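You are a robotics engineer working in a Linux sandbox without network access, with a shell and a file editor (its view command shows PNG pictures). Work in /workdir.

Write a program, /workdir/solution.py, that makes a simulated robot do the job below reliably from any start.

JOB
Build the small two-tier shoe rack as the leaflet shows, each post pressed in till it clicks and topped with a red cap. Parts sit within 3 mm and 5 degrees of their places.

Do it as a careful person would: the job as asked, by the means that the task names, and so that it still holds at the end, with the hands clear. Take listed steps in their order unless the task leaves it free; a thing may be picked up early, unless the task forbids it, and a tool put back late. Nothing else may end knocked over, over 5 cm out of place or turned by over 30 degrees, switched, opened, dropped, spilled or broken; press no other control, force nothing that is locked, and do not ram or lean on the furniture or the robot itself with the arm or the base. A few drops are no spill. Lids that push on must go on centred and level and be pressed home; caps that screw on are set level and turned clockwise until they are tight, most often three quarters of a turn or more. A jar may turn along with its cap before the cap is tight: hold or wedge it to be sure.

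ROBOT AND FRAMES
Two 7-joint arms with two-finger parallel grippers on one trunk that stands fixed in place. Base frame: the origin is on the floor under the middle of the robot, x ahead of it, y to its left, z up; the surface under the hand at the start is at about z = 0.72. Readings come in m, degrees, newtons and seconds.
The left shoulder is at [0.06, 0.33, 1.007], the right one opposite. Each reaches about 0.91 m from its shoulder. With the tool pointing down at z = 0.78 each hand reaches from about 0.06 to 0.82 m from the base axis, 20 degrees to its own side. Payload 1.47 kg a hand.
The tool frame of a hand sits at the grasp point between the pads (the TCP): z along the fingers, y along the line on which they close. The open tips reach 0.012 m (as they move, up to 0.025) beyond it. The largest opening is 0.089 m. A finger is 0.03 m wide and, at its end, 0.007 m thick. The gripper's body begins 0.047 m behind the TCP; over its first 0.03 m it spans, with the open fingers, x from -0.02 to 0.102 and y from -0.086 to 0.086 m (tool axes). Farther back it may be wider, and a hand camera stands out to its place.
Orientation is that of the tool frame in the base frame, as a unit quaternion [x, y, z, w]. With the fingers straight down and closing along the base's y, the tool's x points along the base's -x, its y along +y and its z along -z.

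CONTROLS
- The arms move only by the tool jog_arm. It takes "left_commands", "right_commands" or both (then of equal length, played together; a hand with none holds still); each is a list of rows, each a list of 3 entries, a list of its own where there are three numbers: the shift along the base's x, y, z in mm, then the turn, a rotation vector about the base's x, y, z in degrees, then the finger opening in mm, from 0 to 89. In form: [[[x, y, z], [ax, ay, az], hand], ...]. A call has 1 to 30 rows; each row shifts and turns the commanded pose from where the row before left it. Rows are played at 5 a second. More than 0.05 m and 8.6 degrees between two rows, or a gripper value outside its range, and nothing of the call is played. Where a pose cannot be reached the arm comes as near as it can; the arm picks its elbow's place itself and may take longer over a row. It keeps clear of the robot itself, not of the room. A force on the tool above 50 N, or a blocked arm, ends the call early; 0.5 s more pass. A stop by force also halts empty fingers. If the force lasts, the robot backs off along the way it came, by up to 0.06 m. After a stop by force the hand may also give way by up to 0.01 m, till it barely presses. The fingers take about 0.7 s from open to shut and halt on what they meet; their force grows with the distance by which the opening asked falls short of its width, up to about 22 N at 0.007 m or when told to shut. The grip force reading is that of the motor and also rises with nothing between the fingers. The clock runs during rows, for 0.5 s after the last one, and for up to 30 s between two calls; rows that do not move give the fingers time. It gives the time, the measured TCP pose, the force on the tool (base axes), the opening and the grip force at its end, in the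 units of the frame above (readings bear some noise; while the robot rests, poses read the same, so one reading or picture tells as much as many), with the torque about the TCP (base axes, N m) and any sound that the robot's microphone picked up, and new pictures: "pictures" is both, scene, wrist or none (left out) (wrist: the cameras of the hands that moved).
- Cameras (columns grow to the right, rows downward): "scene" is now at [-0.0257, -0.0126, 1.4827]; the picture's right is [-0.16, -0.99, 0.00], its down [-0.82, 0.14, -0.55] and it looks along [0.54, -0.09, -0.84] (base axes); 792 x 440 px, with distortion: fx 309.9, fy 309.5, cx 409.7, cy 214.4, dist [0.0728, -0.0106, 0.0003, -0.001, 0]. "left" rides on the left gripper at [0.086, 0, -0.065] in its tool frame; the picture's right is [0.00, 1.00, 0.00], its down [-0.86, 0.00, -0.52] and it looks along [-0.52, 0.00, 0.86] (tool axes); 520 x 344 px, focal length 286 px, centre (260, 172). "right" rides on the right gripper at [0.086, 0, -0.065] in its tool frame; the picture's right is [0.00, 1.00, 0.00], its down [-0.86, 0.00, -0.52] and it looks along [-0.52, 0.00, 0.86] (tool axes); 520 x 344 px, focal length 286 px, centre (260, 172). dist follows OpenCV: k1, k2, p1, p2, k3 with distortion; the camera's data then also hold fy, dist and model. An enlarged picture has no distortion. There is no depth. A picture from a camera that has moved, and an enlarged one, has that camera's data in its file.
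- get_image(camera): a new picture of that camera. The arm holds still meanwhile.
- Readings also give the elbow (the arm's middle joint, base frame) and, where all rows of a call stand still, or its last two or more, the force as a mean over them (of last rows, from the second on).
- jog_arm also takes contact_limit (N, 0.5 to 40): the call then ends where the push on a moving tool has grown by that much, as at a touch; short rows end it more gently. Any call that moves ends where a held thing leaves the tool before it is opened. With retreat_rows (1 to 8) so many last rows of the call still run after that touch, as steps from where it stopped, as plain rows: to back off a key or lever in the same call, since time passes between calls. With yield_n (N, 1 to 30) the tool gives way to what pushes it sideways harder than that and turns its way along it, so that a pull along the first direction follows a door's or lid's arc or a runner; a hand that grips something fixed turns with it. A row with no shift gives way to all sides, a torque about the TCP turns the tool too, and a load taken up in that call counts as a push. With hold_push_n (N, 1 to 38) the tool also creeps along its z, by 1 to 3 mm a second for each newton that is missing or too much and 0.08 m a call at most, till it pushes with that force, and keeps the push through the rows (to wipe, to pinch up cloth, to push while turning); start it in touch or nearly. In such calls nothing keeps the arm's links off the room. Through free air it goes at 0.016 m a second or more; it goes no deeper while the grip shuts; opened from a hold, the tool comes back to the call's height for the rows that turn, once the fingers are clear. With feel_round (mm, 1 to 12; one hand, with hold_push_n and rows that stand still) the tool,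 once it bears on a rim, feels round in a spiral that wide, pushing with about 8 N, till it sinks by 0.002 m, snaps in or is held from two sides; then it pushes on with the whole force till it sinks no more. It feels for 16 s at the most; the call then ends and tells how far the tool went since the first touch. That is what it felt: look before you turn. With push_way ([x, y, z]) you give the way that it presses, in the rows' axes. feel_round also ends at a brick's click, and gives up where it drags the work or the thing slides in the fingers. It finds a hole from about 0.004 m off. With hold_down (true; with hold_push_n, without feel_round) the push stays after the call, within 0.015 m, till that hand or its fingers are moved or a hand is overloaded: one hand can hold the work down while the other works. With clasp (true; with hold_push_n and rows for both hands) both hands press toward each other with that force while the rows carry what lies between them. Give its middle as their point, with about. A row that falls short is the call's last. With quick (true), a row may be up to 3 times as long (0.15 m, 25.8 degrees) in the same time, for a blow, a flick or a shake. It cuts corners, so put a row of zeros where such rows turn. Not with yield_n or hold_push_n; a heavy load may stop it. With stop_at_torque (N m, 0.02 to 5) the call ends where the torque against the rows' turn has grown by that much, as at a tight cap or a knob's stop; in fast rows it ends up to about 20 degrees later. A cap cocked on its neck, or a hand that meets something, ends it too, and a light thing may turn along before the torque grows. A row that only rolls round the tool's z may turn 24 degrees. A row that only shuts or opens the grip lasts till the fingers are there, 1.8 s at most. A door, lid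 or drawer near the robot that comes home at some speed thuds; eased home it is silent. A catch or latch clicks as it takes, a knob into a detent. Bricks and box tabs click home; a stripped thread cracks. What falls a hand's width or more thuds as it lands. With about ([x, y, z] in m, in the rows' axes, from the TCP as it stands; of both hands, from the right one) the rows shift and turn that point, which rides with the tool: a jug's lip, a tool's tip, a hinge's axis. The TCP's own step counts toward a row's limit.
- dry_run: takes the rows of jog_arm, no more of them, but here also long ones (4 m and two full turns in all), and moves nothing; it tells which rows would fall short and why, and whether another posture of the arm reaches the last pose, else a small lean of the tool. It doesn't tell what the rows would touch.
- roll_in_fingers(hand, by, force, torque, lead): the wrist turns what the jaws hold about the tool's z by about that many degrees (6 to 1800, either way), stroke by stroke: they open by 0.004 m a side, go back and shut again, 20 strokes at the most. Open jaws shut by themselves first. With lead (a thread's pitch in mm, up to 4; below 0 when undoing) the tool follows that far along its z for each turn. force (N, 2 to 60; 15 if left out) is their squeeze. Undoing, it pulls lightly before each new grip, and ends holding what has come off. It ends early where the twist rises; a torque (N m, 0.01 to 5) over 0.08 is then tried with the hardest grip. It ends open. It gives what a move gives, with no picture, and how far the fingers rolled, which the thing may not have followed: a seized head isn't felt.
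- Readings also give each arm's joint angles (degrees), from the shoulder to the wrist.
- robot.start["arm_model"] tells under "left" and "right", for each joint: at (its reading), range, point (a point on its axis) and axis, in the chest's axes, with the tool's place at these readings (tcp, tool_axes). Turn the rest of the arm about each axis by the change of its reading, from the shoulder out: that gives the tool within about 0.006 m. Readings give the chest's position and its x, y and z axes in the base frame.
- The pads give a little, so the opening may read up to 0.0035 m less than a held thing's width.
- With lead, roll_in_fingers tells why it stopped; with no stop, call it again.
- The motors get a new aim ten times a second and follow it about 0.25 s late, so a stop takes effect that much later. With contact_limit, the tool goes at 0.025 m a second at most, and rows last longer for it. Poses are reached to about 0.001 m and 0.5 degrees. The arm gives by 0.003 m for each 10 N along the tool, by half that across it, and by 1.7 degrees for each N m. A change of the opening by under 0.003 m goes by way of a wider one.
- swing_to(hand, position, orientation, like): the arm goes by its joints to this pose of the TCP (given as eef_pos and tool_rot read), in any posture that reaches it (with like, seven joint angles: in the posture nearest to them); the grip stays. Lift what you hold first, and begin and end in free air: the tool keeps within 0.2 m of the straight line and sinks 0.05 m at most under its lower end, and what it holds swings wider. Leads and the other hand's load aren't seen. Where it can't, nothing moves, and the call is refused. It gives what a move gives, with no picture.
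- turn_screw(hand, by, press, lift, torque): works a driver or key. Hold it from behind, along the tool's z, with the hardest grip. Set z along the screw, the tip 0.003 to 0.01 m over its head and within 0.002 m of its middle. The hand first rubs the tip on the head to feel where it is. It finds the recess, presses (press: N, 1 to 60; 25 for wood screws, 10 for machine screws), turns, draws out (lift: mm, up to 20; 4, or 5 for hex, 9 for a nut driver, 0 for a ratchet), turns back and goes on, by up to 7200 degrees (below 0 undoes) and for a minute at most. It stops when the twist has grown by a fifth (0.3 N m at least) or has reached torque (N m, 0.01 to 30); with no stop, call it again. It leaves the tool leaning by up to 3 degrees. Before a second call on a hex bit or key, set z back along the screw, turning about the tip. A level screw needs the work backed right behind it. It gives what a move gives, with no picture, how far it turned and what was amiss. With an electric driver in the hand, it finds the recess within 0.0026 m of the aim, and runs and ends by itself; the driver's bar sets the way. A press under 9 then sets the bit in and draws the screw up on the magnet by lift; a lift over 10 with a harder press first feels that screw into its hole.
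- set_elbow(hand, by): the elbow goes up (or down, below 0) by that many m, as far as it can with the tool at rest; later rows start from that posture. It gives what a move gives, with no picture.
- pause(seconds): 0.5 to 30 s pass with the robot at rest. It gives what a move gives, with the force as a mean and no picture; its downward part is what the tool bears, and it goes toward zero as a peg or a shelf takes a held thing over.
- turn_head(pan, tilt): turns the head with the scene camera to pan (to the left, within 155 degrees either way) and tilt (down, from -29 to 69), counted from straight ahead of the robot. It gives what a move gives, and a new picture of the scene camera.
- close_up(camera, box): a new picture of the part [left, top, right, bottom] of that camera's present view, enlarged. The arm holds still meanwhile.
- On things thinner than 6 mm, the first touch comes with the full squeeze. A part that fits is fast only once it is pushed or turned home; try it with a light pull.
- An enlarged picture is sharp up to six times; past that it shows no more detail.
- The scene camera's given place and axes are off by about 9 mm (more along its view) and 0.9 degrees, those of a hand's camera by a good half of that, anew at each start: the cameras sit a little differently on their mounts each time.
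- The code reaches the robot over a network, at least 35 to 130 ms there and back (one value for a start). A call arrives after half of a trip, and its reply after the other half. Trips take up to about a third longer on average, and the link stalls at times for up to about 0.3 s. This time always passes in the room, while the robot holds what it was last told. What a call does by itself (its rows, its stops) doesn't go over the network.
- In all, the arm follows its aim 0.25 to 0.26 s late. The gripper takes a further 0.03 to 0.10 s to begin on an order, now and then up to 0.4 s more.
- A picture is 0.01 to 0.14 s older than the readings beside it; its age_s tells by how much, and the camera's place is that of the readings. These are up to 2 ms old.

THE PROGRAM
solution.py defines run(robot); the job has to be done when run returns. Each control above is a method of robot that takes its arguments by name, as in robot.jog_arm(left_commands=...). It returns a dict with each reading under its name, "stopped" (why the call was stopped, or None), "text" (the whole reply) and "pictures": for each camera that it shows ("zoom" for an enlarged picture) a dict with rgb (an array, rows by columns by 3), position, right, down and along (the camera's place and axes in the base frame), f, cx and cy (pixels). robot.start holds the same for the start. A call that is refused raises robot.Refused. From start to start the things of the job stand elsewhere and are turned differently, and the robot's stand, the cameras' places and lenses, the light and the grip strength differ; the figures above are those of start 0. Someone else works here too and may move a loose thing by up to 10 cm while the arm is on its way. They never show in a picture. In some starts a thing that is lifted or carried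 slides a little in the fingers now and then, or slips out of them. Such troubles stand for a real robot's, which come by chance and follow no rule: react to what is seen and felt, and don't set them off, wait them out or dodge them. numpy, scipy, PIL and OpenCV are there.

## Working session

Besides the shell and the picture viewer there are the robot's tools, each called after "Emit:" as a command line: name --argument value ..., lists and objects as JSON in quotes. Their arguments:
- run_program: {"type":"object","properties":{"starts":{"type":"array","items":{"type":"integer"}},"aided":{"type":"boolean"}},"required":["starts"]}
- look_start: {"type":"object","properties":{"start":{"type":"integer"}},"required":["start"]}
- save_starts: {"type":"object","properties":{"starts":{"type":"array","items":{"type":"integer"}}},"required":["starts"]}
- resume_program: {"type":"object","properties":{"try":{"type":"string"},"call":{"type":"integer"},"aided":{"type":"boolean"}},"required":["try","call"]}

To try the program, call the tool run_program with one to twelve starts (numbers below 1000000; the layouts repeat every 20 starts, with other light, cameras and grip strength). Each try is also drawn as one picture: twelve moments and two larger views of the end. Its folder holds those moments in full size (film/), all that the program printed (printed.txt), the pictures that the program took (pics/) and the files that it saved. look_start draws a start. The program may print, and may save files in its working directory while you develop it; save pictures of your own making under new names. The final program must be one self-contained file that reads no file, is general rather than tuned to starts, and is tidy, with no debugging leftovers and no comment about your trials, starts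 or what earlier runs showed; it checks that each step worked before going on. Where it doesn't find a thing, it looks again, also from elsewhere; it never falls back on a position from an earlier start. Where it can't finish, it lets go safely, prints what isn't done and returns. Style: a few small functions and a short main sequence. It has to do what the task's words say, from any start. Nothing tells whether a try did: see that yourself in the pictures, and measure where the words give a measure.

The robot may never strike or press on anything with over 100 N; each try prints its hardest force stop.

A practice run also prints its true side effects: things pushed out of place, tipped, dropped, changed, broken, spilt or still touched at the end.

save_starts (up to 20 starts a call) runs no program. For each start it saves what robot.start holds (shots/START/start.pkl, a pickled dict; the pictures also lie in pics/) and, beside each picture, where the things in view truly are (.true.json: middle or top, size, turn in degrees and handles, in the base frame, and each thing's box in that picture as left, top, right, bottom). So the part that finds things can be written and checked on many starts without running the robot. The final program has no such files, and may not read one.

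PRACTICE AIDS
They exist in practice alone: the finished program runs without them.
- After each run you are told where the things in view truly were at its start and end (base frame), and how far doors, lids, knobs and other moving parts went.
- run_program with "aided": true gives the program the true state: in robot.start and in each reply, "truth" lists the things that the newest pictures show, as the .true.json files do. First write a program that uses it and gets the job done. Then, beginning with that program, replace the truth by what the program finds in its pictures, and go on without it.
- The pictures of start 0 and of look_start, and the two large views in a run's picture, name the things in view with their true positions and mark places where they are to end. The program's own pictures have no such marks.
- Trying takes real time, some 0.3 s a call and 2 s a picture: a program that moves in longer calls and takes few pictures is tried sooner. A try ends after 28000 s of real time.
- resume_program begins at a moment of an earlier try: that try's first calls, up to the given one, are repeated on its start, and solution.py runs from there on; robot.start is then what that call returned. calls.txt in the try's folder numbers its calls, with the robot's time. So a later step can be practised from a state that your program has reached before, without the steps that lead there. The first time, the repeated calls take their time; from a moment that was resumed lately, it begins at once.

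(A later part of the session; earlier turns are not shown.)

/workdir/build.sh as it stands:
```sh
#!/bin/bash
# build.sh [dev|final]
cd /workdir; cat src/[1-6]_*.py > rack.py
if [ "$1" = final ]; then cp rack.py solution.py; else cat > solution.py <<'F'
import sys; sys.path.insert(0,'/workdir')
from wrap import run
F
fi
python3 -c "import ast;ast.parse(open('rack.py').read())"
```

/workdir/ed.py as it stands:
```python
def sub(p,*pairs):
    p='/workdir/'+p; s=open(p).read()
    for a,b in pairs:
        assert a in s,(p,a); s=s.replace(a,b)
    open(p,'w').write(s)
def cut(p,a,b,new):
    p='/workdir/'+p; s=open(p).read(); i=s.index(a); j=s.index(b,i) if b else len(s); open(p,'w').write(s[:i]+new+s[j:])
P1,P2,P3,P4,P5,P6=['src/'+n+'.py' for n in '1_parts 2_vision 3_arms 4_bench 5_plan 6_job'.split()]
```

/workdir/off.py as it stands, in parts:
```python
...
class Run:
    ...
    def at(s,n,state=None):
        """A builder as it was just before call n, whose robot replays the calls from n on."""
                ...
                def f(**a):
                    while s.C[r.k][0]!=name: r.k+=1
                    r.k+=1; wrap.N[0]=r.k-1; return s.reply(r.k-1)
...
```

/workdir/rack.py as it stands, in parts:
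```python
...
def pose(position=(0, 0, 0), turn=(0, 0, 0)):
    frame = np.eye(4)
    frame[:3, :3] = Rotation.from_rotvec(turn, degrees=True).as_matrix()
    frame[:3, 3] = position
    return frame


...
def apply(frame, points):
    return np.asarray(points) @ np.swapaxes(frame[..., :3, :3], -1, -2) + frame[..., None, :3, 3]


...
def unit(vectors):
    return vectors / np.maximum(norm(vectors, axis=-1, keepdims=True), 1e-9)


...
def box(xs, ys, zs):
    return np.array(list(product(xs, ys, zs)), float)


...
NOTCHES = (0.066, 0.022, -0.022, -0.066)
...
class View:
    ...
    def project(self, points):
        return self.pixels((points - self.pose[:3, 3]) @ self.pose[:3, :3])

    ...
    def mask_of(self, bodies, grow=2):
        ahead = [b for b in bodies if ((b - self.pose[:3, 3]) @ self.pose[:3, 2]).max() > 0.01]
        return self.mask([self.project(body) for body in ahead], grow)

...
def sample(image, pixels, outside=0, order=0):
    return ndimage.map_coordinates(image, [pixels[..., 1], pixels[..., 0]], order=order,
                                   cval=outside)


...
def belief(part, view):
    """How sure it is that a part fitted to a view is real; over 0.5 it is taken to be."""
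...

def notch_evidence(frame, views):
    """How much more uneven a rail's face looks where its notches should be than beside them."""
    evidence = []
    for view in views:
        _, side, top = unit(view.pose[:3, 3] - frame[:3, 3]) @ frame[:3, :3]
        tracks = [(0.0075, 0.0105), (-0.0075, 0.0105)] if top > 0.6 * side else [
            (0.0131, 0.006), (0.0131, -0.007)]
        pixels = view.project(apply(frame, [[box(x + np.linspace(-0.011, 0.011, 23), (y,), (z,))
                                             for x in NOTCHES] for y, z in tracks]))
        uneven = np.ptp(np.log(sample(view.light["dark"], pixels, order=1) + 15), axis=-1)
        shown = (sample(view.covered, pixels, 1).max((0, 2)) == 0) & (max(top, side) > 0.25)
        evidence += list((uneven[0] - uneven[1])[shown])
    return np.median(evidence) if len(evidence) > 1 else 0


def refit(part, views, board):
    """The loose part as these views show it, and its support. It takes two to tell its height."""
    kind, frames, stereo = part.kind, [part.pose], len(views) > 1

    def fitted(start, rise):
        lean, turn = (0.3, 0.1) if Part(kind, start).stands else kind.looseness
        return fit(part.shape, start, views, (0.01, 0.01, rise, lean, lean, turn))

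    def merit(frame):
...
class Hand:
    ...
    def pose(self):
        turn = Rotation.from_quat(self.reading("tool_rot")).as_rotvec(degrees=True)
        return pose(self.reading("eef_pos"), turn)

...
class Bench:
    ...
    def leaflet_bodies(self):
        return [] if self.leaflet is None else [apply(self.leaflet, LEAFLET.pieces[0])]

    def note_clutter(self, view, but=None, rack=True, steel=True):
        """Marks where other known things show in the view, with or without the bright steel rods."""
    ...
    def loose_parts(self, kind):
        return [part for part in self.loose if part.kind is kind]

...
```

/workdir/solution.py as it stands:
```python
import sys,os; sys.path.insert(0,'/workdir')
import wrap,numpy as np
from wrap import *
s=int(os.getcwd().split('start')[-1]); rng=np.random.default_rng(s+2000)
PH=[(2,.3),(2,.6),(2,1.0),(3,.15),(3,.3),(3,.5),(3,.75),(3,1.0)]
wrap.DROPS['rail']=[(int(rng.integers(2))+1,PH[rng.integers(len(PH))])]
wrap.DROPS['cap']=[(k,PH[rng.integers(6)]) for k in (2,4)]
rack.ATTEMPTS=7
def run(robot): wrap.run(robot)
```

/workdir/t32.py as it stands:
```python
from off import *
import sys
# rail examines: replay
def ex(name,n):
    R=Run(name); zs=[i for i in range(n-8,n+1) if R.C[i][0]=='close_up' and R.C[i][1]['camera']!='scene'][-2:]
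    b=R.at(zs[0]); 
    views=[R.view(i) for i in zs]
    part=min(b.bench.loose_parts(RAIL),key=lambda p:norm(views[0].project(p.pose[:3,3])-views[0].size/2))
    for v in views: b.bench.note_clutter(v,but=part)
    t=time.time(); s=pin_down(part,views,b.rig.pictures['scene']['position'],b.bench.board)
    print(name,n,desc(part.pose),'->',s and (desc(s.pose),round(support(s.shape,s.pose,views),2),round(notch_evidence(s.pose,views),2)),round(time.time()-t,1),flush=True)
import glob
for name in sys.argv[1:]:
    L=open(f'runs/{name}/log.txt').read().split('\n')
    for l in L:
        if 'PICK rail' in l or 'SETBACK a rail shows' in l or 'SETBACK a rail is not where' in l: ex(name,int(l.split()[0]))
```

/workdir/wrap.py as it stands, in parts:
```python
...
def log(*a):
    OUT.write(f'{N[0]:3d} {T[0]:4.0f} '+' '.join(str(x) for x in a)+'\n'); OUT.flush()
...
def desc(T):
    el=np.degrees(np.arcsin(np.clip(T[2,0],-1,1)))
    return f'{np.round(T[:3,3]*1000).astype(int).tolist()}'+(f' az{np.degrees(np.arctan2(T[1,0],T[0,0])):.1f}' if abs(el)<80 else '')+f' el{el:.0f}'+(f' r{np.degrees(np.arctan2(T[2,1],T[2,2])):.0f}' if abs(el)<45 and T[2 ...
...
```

View /workdir/m.jpg

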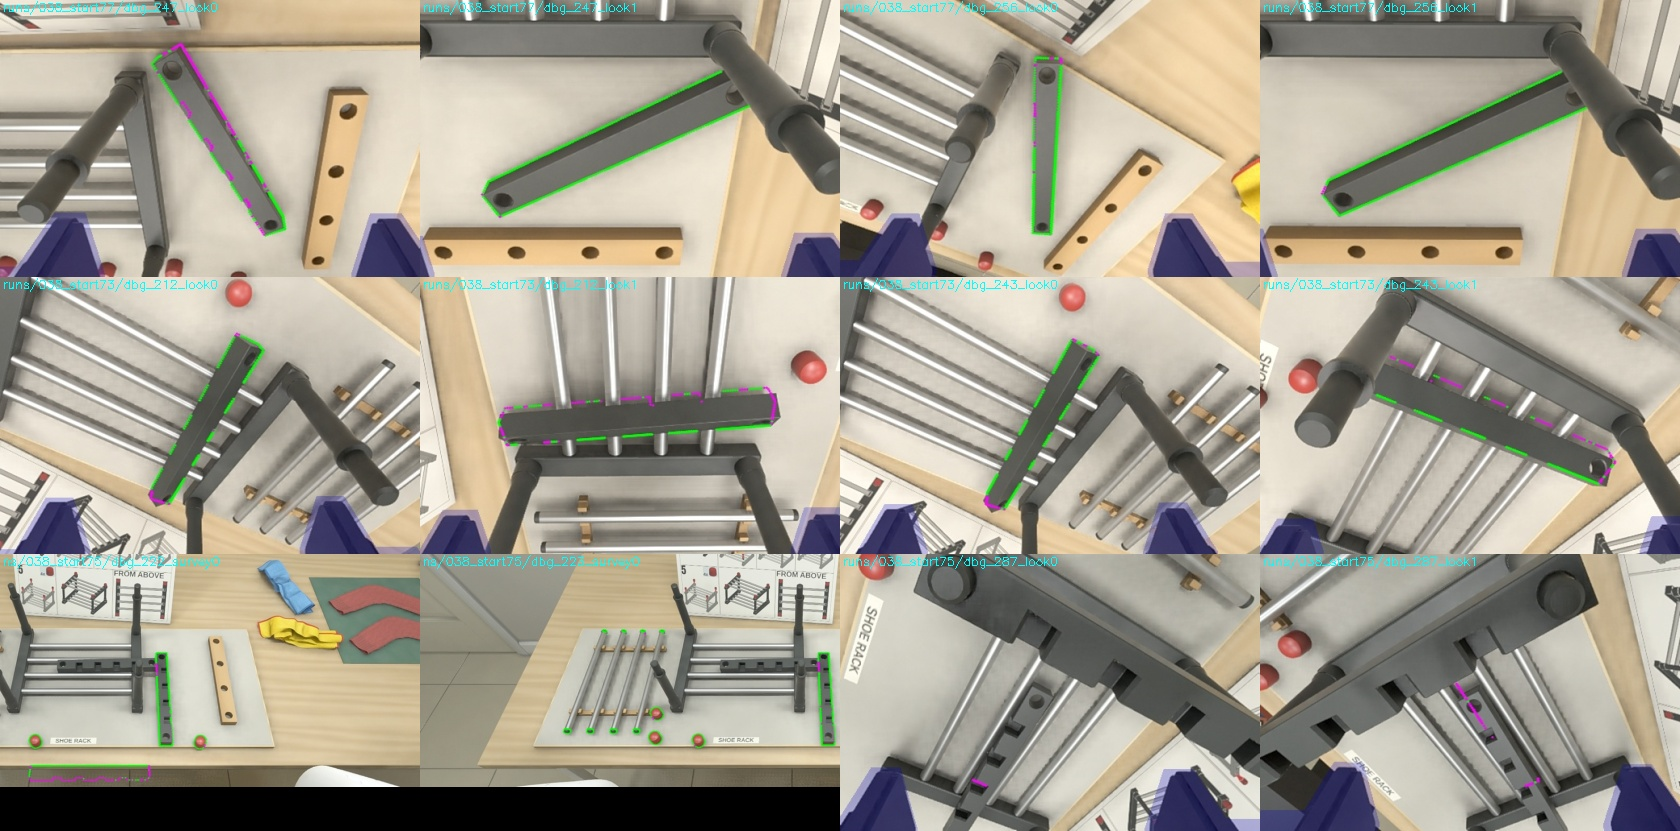

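```bash
cd /workdir; cat > e.py <<'F'
from ed import *
cut(P2,'def notch_evidence(','def refit(','''def notch_evidence(frame, views):
    """How much more uneven a rail looks where notches, or else its holes, should be than elsewhere."""
    evidence, run = [], np.linspace(-0.011, 0.011, 23)
    for view in views:
        _, side, top = unit(view.pose[:3, 3] - frame[:3, 3]) @ frame[:3, :3]
        lines = [(0.0075, 0.0105), (-0.0075, 0.0105)] if top > 0.6 * side else [
            (0.0131, 0.006), (0.0131, -0.007)]
        tracks = [[box(x + run, (y,), (z,)) for x in NOTCHES] for y, z in lines]
        if max(top, side) < 0.25:
            tracks = [[box(x + run, (0,), (-0.0105,)) for x in (-0.1, 0.1)],
                      [box((x,), 0.7 * run, (-0.0105,)) for x in NOTCHES[1:3]]]
        pixels = view.project(apply(frame, tracks))
        uneven = np.ptp(np.log(sample(view.light["dark"], pixels, order=1) + 15), axis=-1)
        shown = (sample(view.covered, pixels, 1).max((0, 2)) == 0) & (max(abs(top), side) > 0.25)
        evidence += list((uneven[0] - uneven[1])[shown])
    return np.median(evidence) if len(evidence) > 1 else 0


''')
F
python3 e.py; ./build.sh dev; cat t33.py; time python3 t32.py 038_start77 038_start73 036_start1 036_start13 2>&1 | cut -c1-150
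```

```text
from off import *
import sys
def sv(name,n,kind,drop=True):
    R=Run(name); b=R.at(n); v=R.view(n,b)
    b.bench.loose=[p for p in b.bench.loose if p.kind is not kind or not drop or abs(p.pose[2,3]-b.bench.board-kind.heights[0])<.003 and p.pose[0,3]>.25 and not b.bench.on_rack(p)]
    t=time.time(); b.bench.survey(v,kind); print('   ',name,n,[(desc(p.pose),round(belief(p,b.bench.note_clutter(v,but=p)),2)) for p in b.bench.loose_parts(kind)],round(time.time()-t,1),flush=True)
name,kind=sys.argv[1],KIND[sys.argv[2]]
for n in sys.argv[3:]: sv(name,int(n),kind)
038_start77 183 [510, -190, 742] az-180.0 el0 -> ('[510, -189, 741] az-179.9 el-0', 0.96, 1.47) 0.3
038_start77 216 [633, -259, 742] az-7.0 el-0 -> ('[633, -259, 741] az-7.0 el-0', 0.9, 1.41) 0.3
038_start77 247 [550, -210, 741] az27.8 el-0 -> ('[550, -210, 741] az28.1 el0 r179', 0.97, 0.18) 0.3
038_start77 256 [550, -210, 741] az27.8 el-0 -> ('[550, -210, 741] az28.1 el0 r177', 0.98, 0.83) 0.3
038_start77 266 [595, -180, 751] az24.1 el-7 -> None 7.2
038_start77 277 [594, -173, 762] az28.2 el0 -> None 5.9
038_start77 286 [617, -182, 730] az28.3 el0 -> None 6.4
038_start77 295 [614, -183, 730] az27.9 el-0 -> None 6.0
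038_start77 307 [556, -214, 755] az28.2 el-0 r-91 -> ('[550, -210, 741] az28.1 el0 r-178', 0.96, 0.79) 1.1
038_start73 181 [542, -395, 742] az-166.9 el0 -> ('[543, -395, 742] az-166.6 el-0', 0.92, 1.32) 0.3
038_start73 222 [616, 99, 754] az4.2 el2 -> ('[618, 113, 738] az4.2 el0', 0.73, 0.48) 5.5
038_start73 263 [616, 101, 754] az3.7 el2 -> ('[620, 105, 755] az3.7 el0 r-82', 0.8, 0.81) 5.9
038_start73 298 [616, 108, 754] az3.1 el2 -> None 5.5
036_start1 229 [251, -55, 742] az91.2 el2 -> ('[253, -56, 745] az90.4 el0', 0.77, 0.92) 5.5
036_start1 335 [255, -56, 734] az91.1 el1 -> ('[254, -55, 745] az90.6 el2', 0.7, 0.62) 5.8
036_start1 412 [461, -154, 742] az0.0 el-0 -> ('[460, -154, 742] az0.2 el-0', 0.98, 0.9) 0.3
036_start1 444 [256, -59, 741] az90.5 el1 -> ('[259, -58, 739] az90.1 el0', 0.77, 0.75) 6.3
036_start1 460 [252, -59, 744] az-89.7 el-1 r90 -> ('[256, -59, 731] az-89.9 el-0 r90', 0.82, 0.99) 0.3
036_start1 476 [257, -59, 731] az-89.9 el-0 r90 -> ('[256, -59, 731] az-89.8 el0 r91', 0.84, 1.02) 0.3
036_start1 505 [395, -90, 747] az-179.9 el0 r42 -> ('[394, -102, 742] az-179.9 el0', 0.96, 0.88) 1.7
036_start1 522 [410, -161, 742] az179.6 el0 -> ('[409, -161, 742] az179.7 el-0', 0.93, 1.19) 0.3
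036_start13 264 [649, -242, 742] az-162.0 el0 -> ('[648, -243, 742] az-161.8 el-0', 0.91, 0.98) 0.3
036_start13 295 [557, -211, 742] az17.8 el1 -> ('[555, -211, 745] az-162.9 el-0 r-91', 0.92, 0.97) 0.3
036_start13 324 [598, -189, 748] az0.3 el-0 r-42 -> ('[598, -196, 742] az-0.5 el0', 0.89, 1.37) 0.3
real	1m13.596s
user	1m13.015s
sys	0m0.261s
```

```bash
cd /workdir; cat > t42.py <<'F'
import os; os.environ['OMP_NUM_THREADS']=os.environ['OPENBLAS_NUM_THREADS']='1'
from off import *
import glob,re,multiprocessing as mp
wrap.OUT=open('/dev/null','w')
def job(name):
    R=Run(name); out=[]
    for l in open(f'runs/{name}/log.txt'):
        if 'survey' in l and '+rail' in l:
            n=int(l.split()[0])
            if n+1>=len(R.C) or R.C[n][0]!='close_up': continue
            b=R.at(n,n+1); v=R.view(n,b); v.printed=v.mask_of(b.bench.leaflet_bodies(),1)
            T=[t for t in R.C[n][2].get('truth',[]) if 'rail' in t['name']]
            for x,y in re.findall(r'\+rail\[(-?\d+),(-?\d+)\]',l):
                p=min(b.bench.loose_parts(RAIL),key=lambda p:norm(p.pose[:2,3]*1000-(int(x),int(y))),default=None)
                if p is None: continue
                b.bench.note_clutter(v,but=p); d=min([norm(p.pose[:2,3]-t['centre'][:2]) for t in T]+[9])
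                out.append((d<.015,v.camera[0],round(belief(p,v),2),round(float(notch_evidence(p.pose,[v])),2),name,n,desc(p.pose)))
    return out
if __name__=='__main__':
    names=[f[5:] for f in sorted(glob.glob('runs/03[468]_*'))]
    with mp.Pool(2) as P: A=sum(P.map(job,names),[])
    print('true',len(A),np.percentile([a[3] for a in A if a[0]],(0,5,25,50)),np.percentile([a[2] for a in A if a[0]],(0,5,25,50)))
    for a in A:
        if not a[0] or a[3]<.3 or a[2]<.7: print(*a)
F
time python3 t42.py
```

```text
true 152 [-0.12   -0.0025  0.455   0.82  ] [0.52999997 0.5675     0.74000001 1.06999999]
False s 0.95 0.87 034_start60 38 [516, -332, 741] az2.3 el-0
False s 0.75 1.2 034_start60 38 [378, -469, 741] az-5.0 el-0
False s 1.04 1.02 034_start61 38 [460, -155, 742] az-0.2 el-0
False s 0.77 0.94 034_start61 38 [386, -91, 742] az-9.5 el1
False s 0.62 0.51 034_start61 240 [387, -88, 742] az-9.2 el1
False s 1.14 0.97 034_start62 38 [478, -297, 741] az-0.1 el-0
False s 1.13 1.22 034_start62 163 [509, -426, 741] az-174.8 el0
False s 1.14 1.24 034_start62 266 [510, -425, 741] az-173.8 el0
False s 1.14 1.1 034_start63 38 [401, -404, 742] az-5.9 el-0
False s 1.13 0.98 034_start63 38 [460, -255, 742] az-0.0 el-0
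False s 1.11 0.93 034_start64 38 [461, -205, 742] az-0.0 el-0
False s 0.86 1.13 034_start64 38 [378, -340, 742] az-6.0 el-0
False s 1.13 0.85 034_start64 197 [460, -202, 741] az0.5 el-0
False s 1.1 0.85 034_start64 222 [463, -202, 741] az0.2 el-0
False s 1.12 0.78 034_start65 38 [509, -190, 742] az179.8 el0
False s 0.82 0.97 034_start65 38 [669, -255, 742] az-10.6 el-3
False s 1.1 0.86 034_start65 254 [509, -189, 742] az178.8 el0
False s 1.13 0.87 034_start66 38 [460, -240, 742] az-180.0 el0
False s 1.09 1.07 034_start66 38 [538, -470, 742] az174.0 el0
False s 1.12 0.9 034_start66 223 [375, -249, 742] az-179.7 el0
False s 0.73 0.31 034_start66 288 [492, 27, 757] az0.7 el0
False s 0.61 0.39 034_start66 311 [501, 29, 751] az0.5 el7
False s 0.64 0.34 034_start66 333 [492, 31, 757] az0.6 el-0
False s 0.66 0.38 034_start66 357 [500, 33, 751] az0.5 el7
False s 0.67 0.39 034_start66 366 [500, 33, 751] az0.5 el7
False s 0.68 0.38 034_start66 387 [500, 34, 751] az0.7 el7
False s 0.69 0.41 034_start66 410 [500, 36, 751] az1.1 el7
False s 0.43 0.43 034_start66 418 [592, 38, 731] az1.1 el0
False s 0.44 0.48 034_start66 427 [596, 38, 731] az1.1 el0
False s 0.44 0.43 034_start66 438 [568, 38, 731] az1.2 el0
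False s 0.61 0.5 034_start66 447 [505, 37, 731] az1.2 el-0
False s 1.13 0.89 034_start67 38 [468, -226, 742] az-1.7 el-0
False s 1.08 0.82 034_start67 38 [409, -139, 742] az179.7 el0
False r 0.37 0.55 034_start67 208 [179, -300, 742] az-89.8 el0
False s 0.38 0.49 034_start67 250 [526, 108, 751] az14.1 el-7
False r 0.57 0.14 034_start67 260 [179, -270, 742] az-89.3 el2
False s 0.38 0.46 034_start67 267 [526, 108, 751] az14.1 el-7
False r 0.55 0.1 034_start67 278 [180, -271, 742] az-89.8 el0
False s 0.4 0.54 034_start67 285 [486, 98, 757] az14.5 el0
False r 0.46 0.02 034_start67 296 [178, -336, 742] az89.6 el-0
False r 0.56 -0.01 034_start67 307 [181, -224, 741] az-90.3 el-0
False r 0.44 0.58 034_start67 317 [179, -291, 741] az-90.0 el0
False r 0.62 0.02 034_start67 327 [181, -351, 742] az89.3 el1
False r 0.51 0.01 034_start67 338 [181, -223, 741] az-90.6 el-1
False r 0.7 0.01 034_start67 348 [181, -383, 742] az89.7 el0
False s 0.4 0.53 034_start67 355 [486, 98, 757] az14.5 el0
False s 1.13 1.0 034_start68 38 [411, -204, 741] az0.1 el-0
False s 1.03 0.89 034_start68 38 [411, -139, 741] az-179.9 el0
False s 0.93 0.77 034_start68 287 [422, -113, 742] az2.4 el-0
False s 1.1 1.02 034_start69 38 [734, -279, 741] az-2.8 el-0
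False s 1.08 1.01 034_start69 38 [737, -227, 741] az1.9 el-0
False s 1.12 0.89 034_start70 38 [354, -254, 742] az169.8 el0
False s 1.1 0.77 034_start70 38 [411, -190, 742] az-179.8 el-0
False s 1.1 0.77 034_start70 196 [411, -191, 742] az179.9 el0
False s 1.11 0.81 034_start70 254 [417, -185, 742] az-179.0 el0
False s 1.12 0.85 034_start71 38 [476, -241, 742] az179.1 el0
False s 1.12 0.89 034_start71 38 [412, -190, 742] az-179.6 el0
False s 1.11 0.75 034_start71 226 [436, 45, 756] az-179.9 el-1
True s 0.59 0.71 036_start13 224 [623, -238, 742] az-162.1 el0
True s 0.54 0.08 036_start13 224 [542, -233, 745] az17.8 el1 r89
True s 0.88 0.02 036_start13 259 [557, -211, 742] az17.8 el1
True s 0.61 0.38 036_start3 38 [390, -403, 741] az-4.6 el2
True s 0.57 0.01 038_start73 207 [622, 100, 752] az4.0 el6
True s 0.57 -0.0 038_start73 216 [622, 100, 752] az3.9 el6
True s 0.6 0.01 038_start73 217 [616, 99, 754] az4.2 el2
True s 0.61 -0.0 038_start73 237 [622, 102, 752] az3.4 el6
True s 0.53 0.0 038_start73 238 [616, 101, 754] az3.7 el2
True s 0.62 0.01 038_start73 247 [610, 100, 763] az3.7 el2
True s 0.55 0.0 038_start73 248 [616, 101, 754] az3.7 el2
True s 0.58 0.0 038_start73 257 [622, 102, 752] az3.2 el6
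True s 0.6 -0.01 038_start73 258 [616, 101, 754] az3.7 el2
True s 0.65 -0.0 038_start73 281 [616, 108, 754] az3.2 el2
True s 0.6 -0.01 038_start73 282 [621, 109, 752] az2.9 el5
True s 0.57 0.0 038_start73 292 [634, 111, 731] az3.0 el4
True s 0.65 0.0 038_start73 293 [616, 108, 754] az3.1 el2
False s 0.49 -0.03 038_start75 222 [208, 75, 753] az92.8 el7 r-90
False l 0.55 0.01 038_start75 235 [194, 294, 765] az90.2 el1 r101
False l 0.95 0.06 038_start75 283 [473, 136, 733] az-91.6 el-0 r-90
False r 0.69 0.05 038_start75 298 [226, -32, 741] az90.0 el-0
False l 0.59 0.35 038_start75 319 [425, 74, 730] az90.7 el0 r180
False r 0.66 0.04 038_start75 332 [230, -343, 741] az90.7 el-0
False r 0.54 -0.0 038_start75 342 [191, -336, 755] az89.8 el1 r98
False r 0.57 -0.02 038_start75 356 [197, -293, 764] az90.8 el-1 r100
False r 0.53 -0.01 038_start75 366 [191, -336, 755] az89.8 el1 r98
True s 1.04 -0.01 038_start77 242 [550, -210, 741] az27.8 el-0
True s 1.04 0.01 038_start77 251 [550, -210, 741] az27.8 el-0
False s 0.65 0.01 038_start77 260 [260, 30, 741] az90.1 el0
False s 0.66 0.01 038_start77 261 [595, -180, 751] az24.1 el-7
False s 0.68 0.01 038_start77 270 [260, 30, 741] az90.1 el0
False s 0.7 0.06 038_start77 271 [594, -173, 762] az28.2 el0
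False s 0.61 0.01 038_start77 281 [260, 30, 741] az90.1 el0
False s 0.66 0.03 038_start77 282 [617, -182, 730] az28.3 el0
False s 0.62 0.01 038_start77 290 [260, 30, 741] az90.1 el0
False s 0.62 -0.0 038_start77 291 [614, -183, 730] az27.9 el-0
False s 0.61 0.01 038_start77 298 [260, 30, 741] az90.1 el0
True r 0.74 -0.12 038_start77 303 [556, -214, 755] az28.2 el-0 r-91
True s 0.61 0.71 038_start78 38 [655, -279, 741] az-172.5 el-1
True s 0.56 0.64 038_start78 175 [654, -278, 741] az-172.6 el-1
real	0m10.211s
user	0m18.936s
sys	0m0.323s
```

```bash
cd /workdir && ls && cat build.sh && wc -l src/*.py final_037.py && diff -rq src src_037
```

```text
__pycache__
build.sh
cal0.pkl
cl.py
dev.py
e.py
e1.py
ed.py
ev.py
final_017.py
final_026.py
final_037.py
geo.py
geo2.py
geo3.py
harness.py
harness2.py
harness3.py
harness4.py
harness5.py
harness6.py
hb.py
lay.py
lg.sh
m.jpg
m.png
mc.py
mont.py
off.py
pics
pr.sh
rack.py
res.py
runs
shots
show.py
solution.py
src
src_021
src_023
src_025
src_030
src_034
src_037
start0
states.pkl
t1.py
t10.py
t11.py
t12.py
t13.py
t14.py
t15.py
t16.py
t17.py
t18.py
t19.py
t2.py
t20.py
t21.py
t22.py
t23.py
t24.py
t25.py
t26.py
t27.py
t28.py
t29.py
t3.py
t30.py
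t31.py
t32.py
t33.py
t34.py
t35.py
t36.py
t37.py
t38.py
t39.py
t4.py
t40.py
t41.py
t42.py
t5.py
t6.py
t7.py
t8.py
t9.py
vis0.py
wrap.py
#!/bin/bash
# build.sh [dev|final]
cd /workdir; cat src/[1-6]_*.py > rack.py
if [ "$1" = final ]; then cp rack.py solution.py; else cat > solution.py <<'F'
import sys; sys.path.insert(0,'/workdir')
from wrap import run
F
fi
python3 -c "import ast;ast.parse(open('rack.py').read())"
   241 src/1_parts.py
   452 src/2_vision.py
   208 src/3_arms.py
   230 src/4_bench.py
   234 src/5_plan.py
   501 src/6_job.py
  1858 final_037.py
  3724 total
Files src/2_vision.py and src_037/2_vision.py differ
Files src/5_plan.py and src_037/5_plan.py differ
Files src/6_job.py and src_037/6_job.py differ
```

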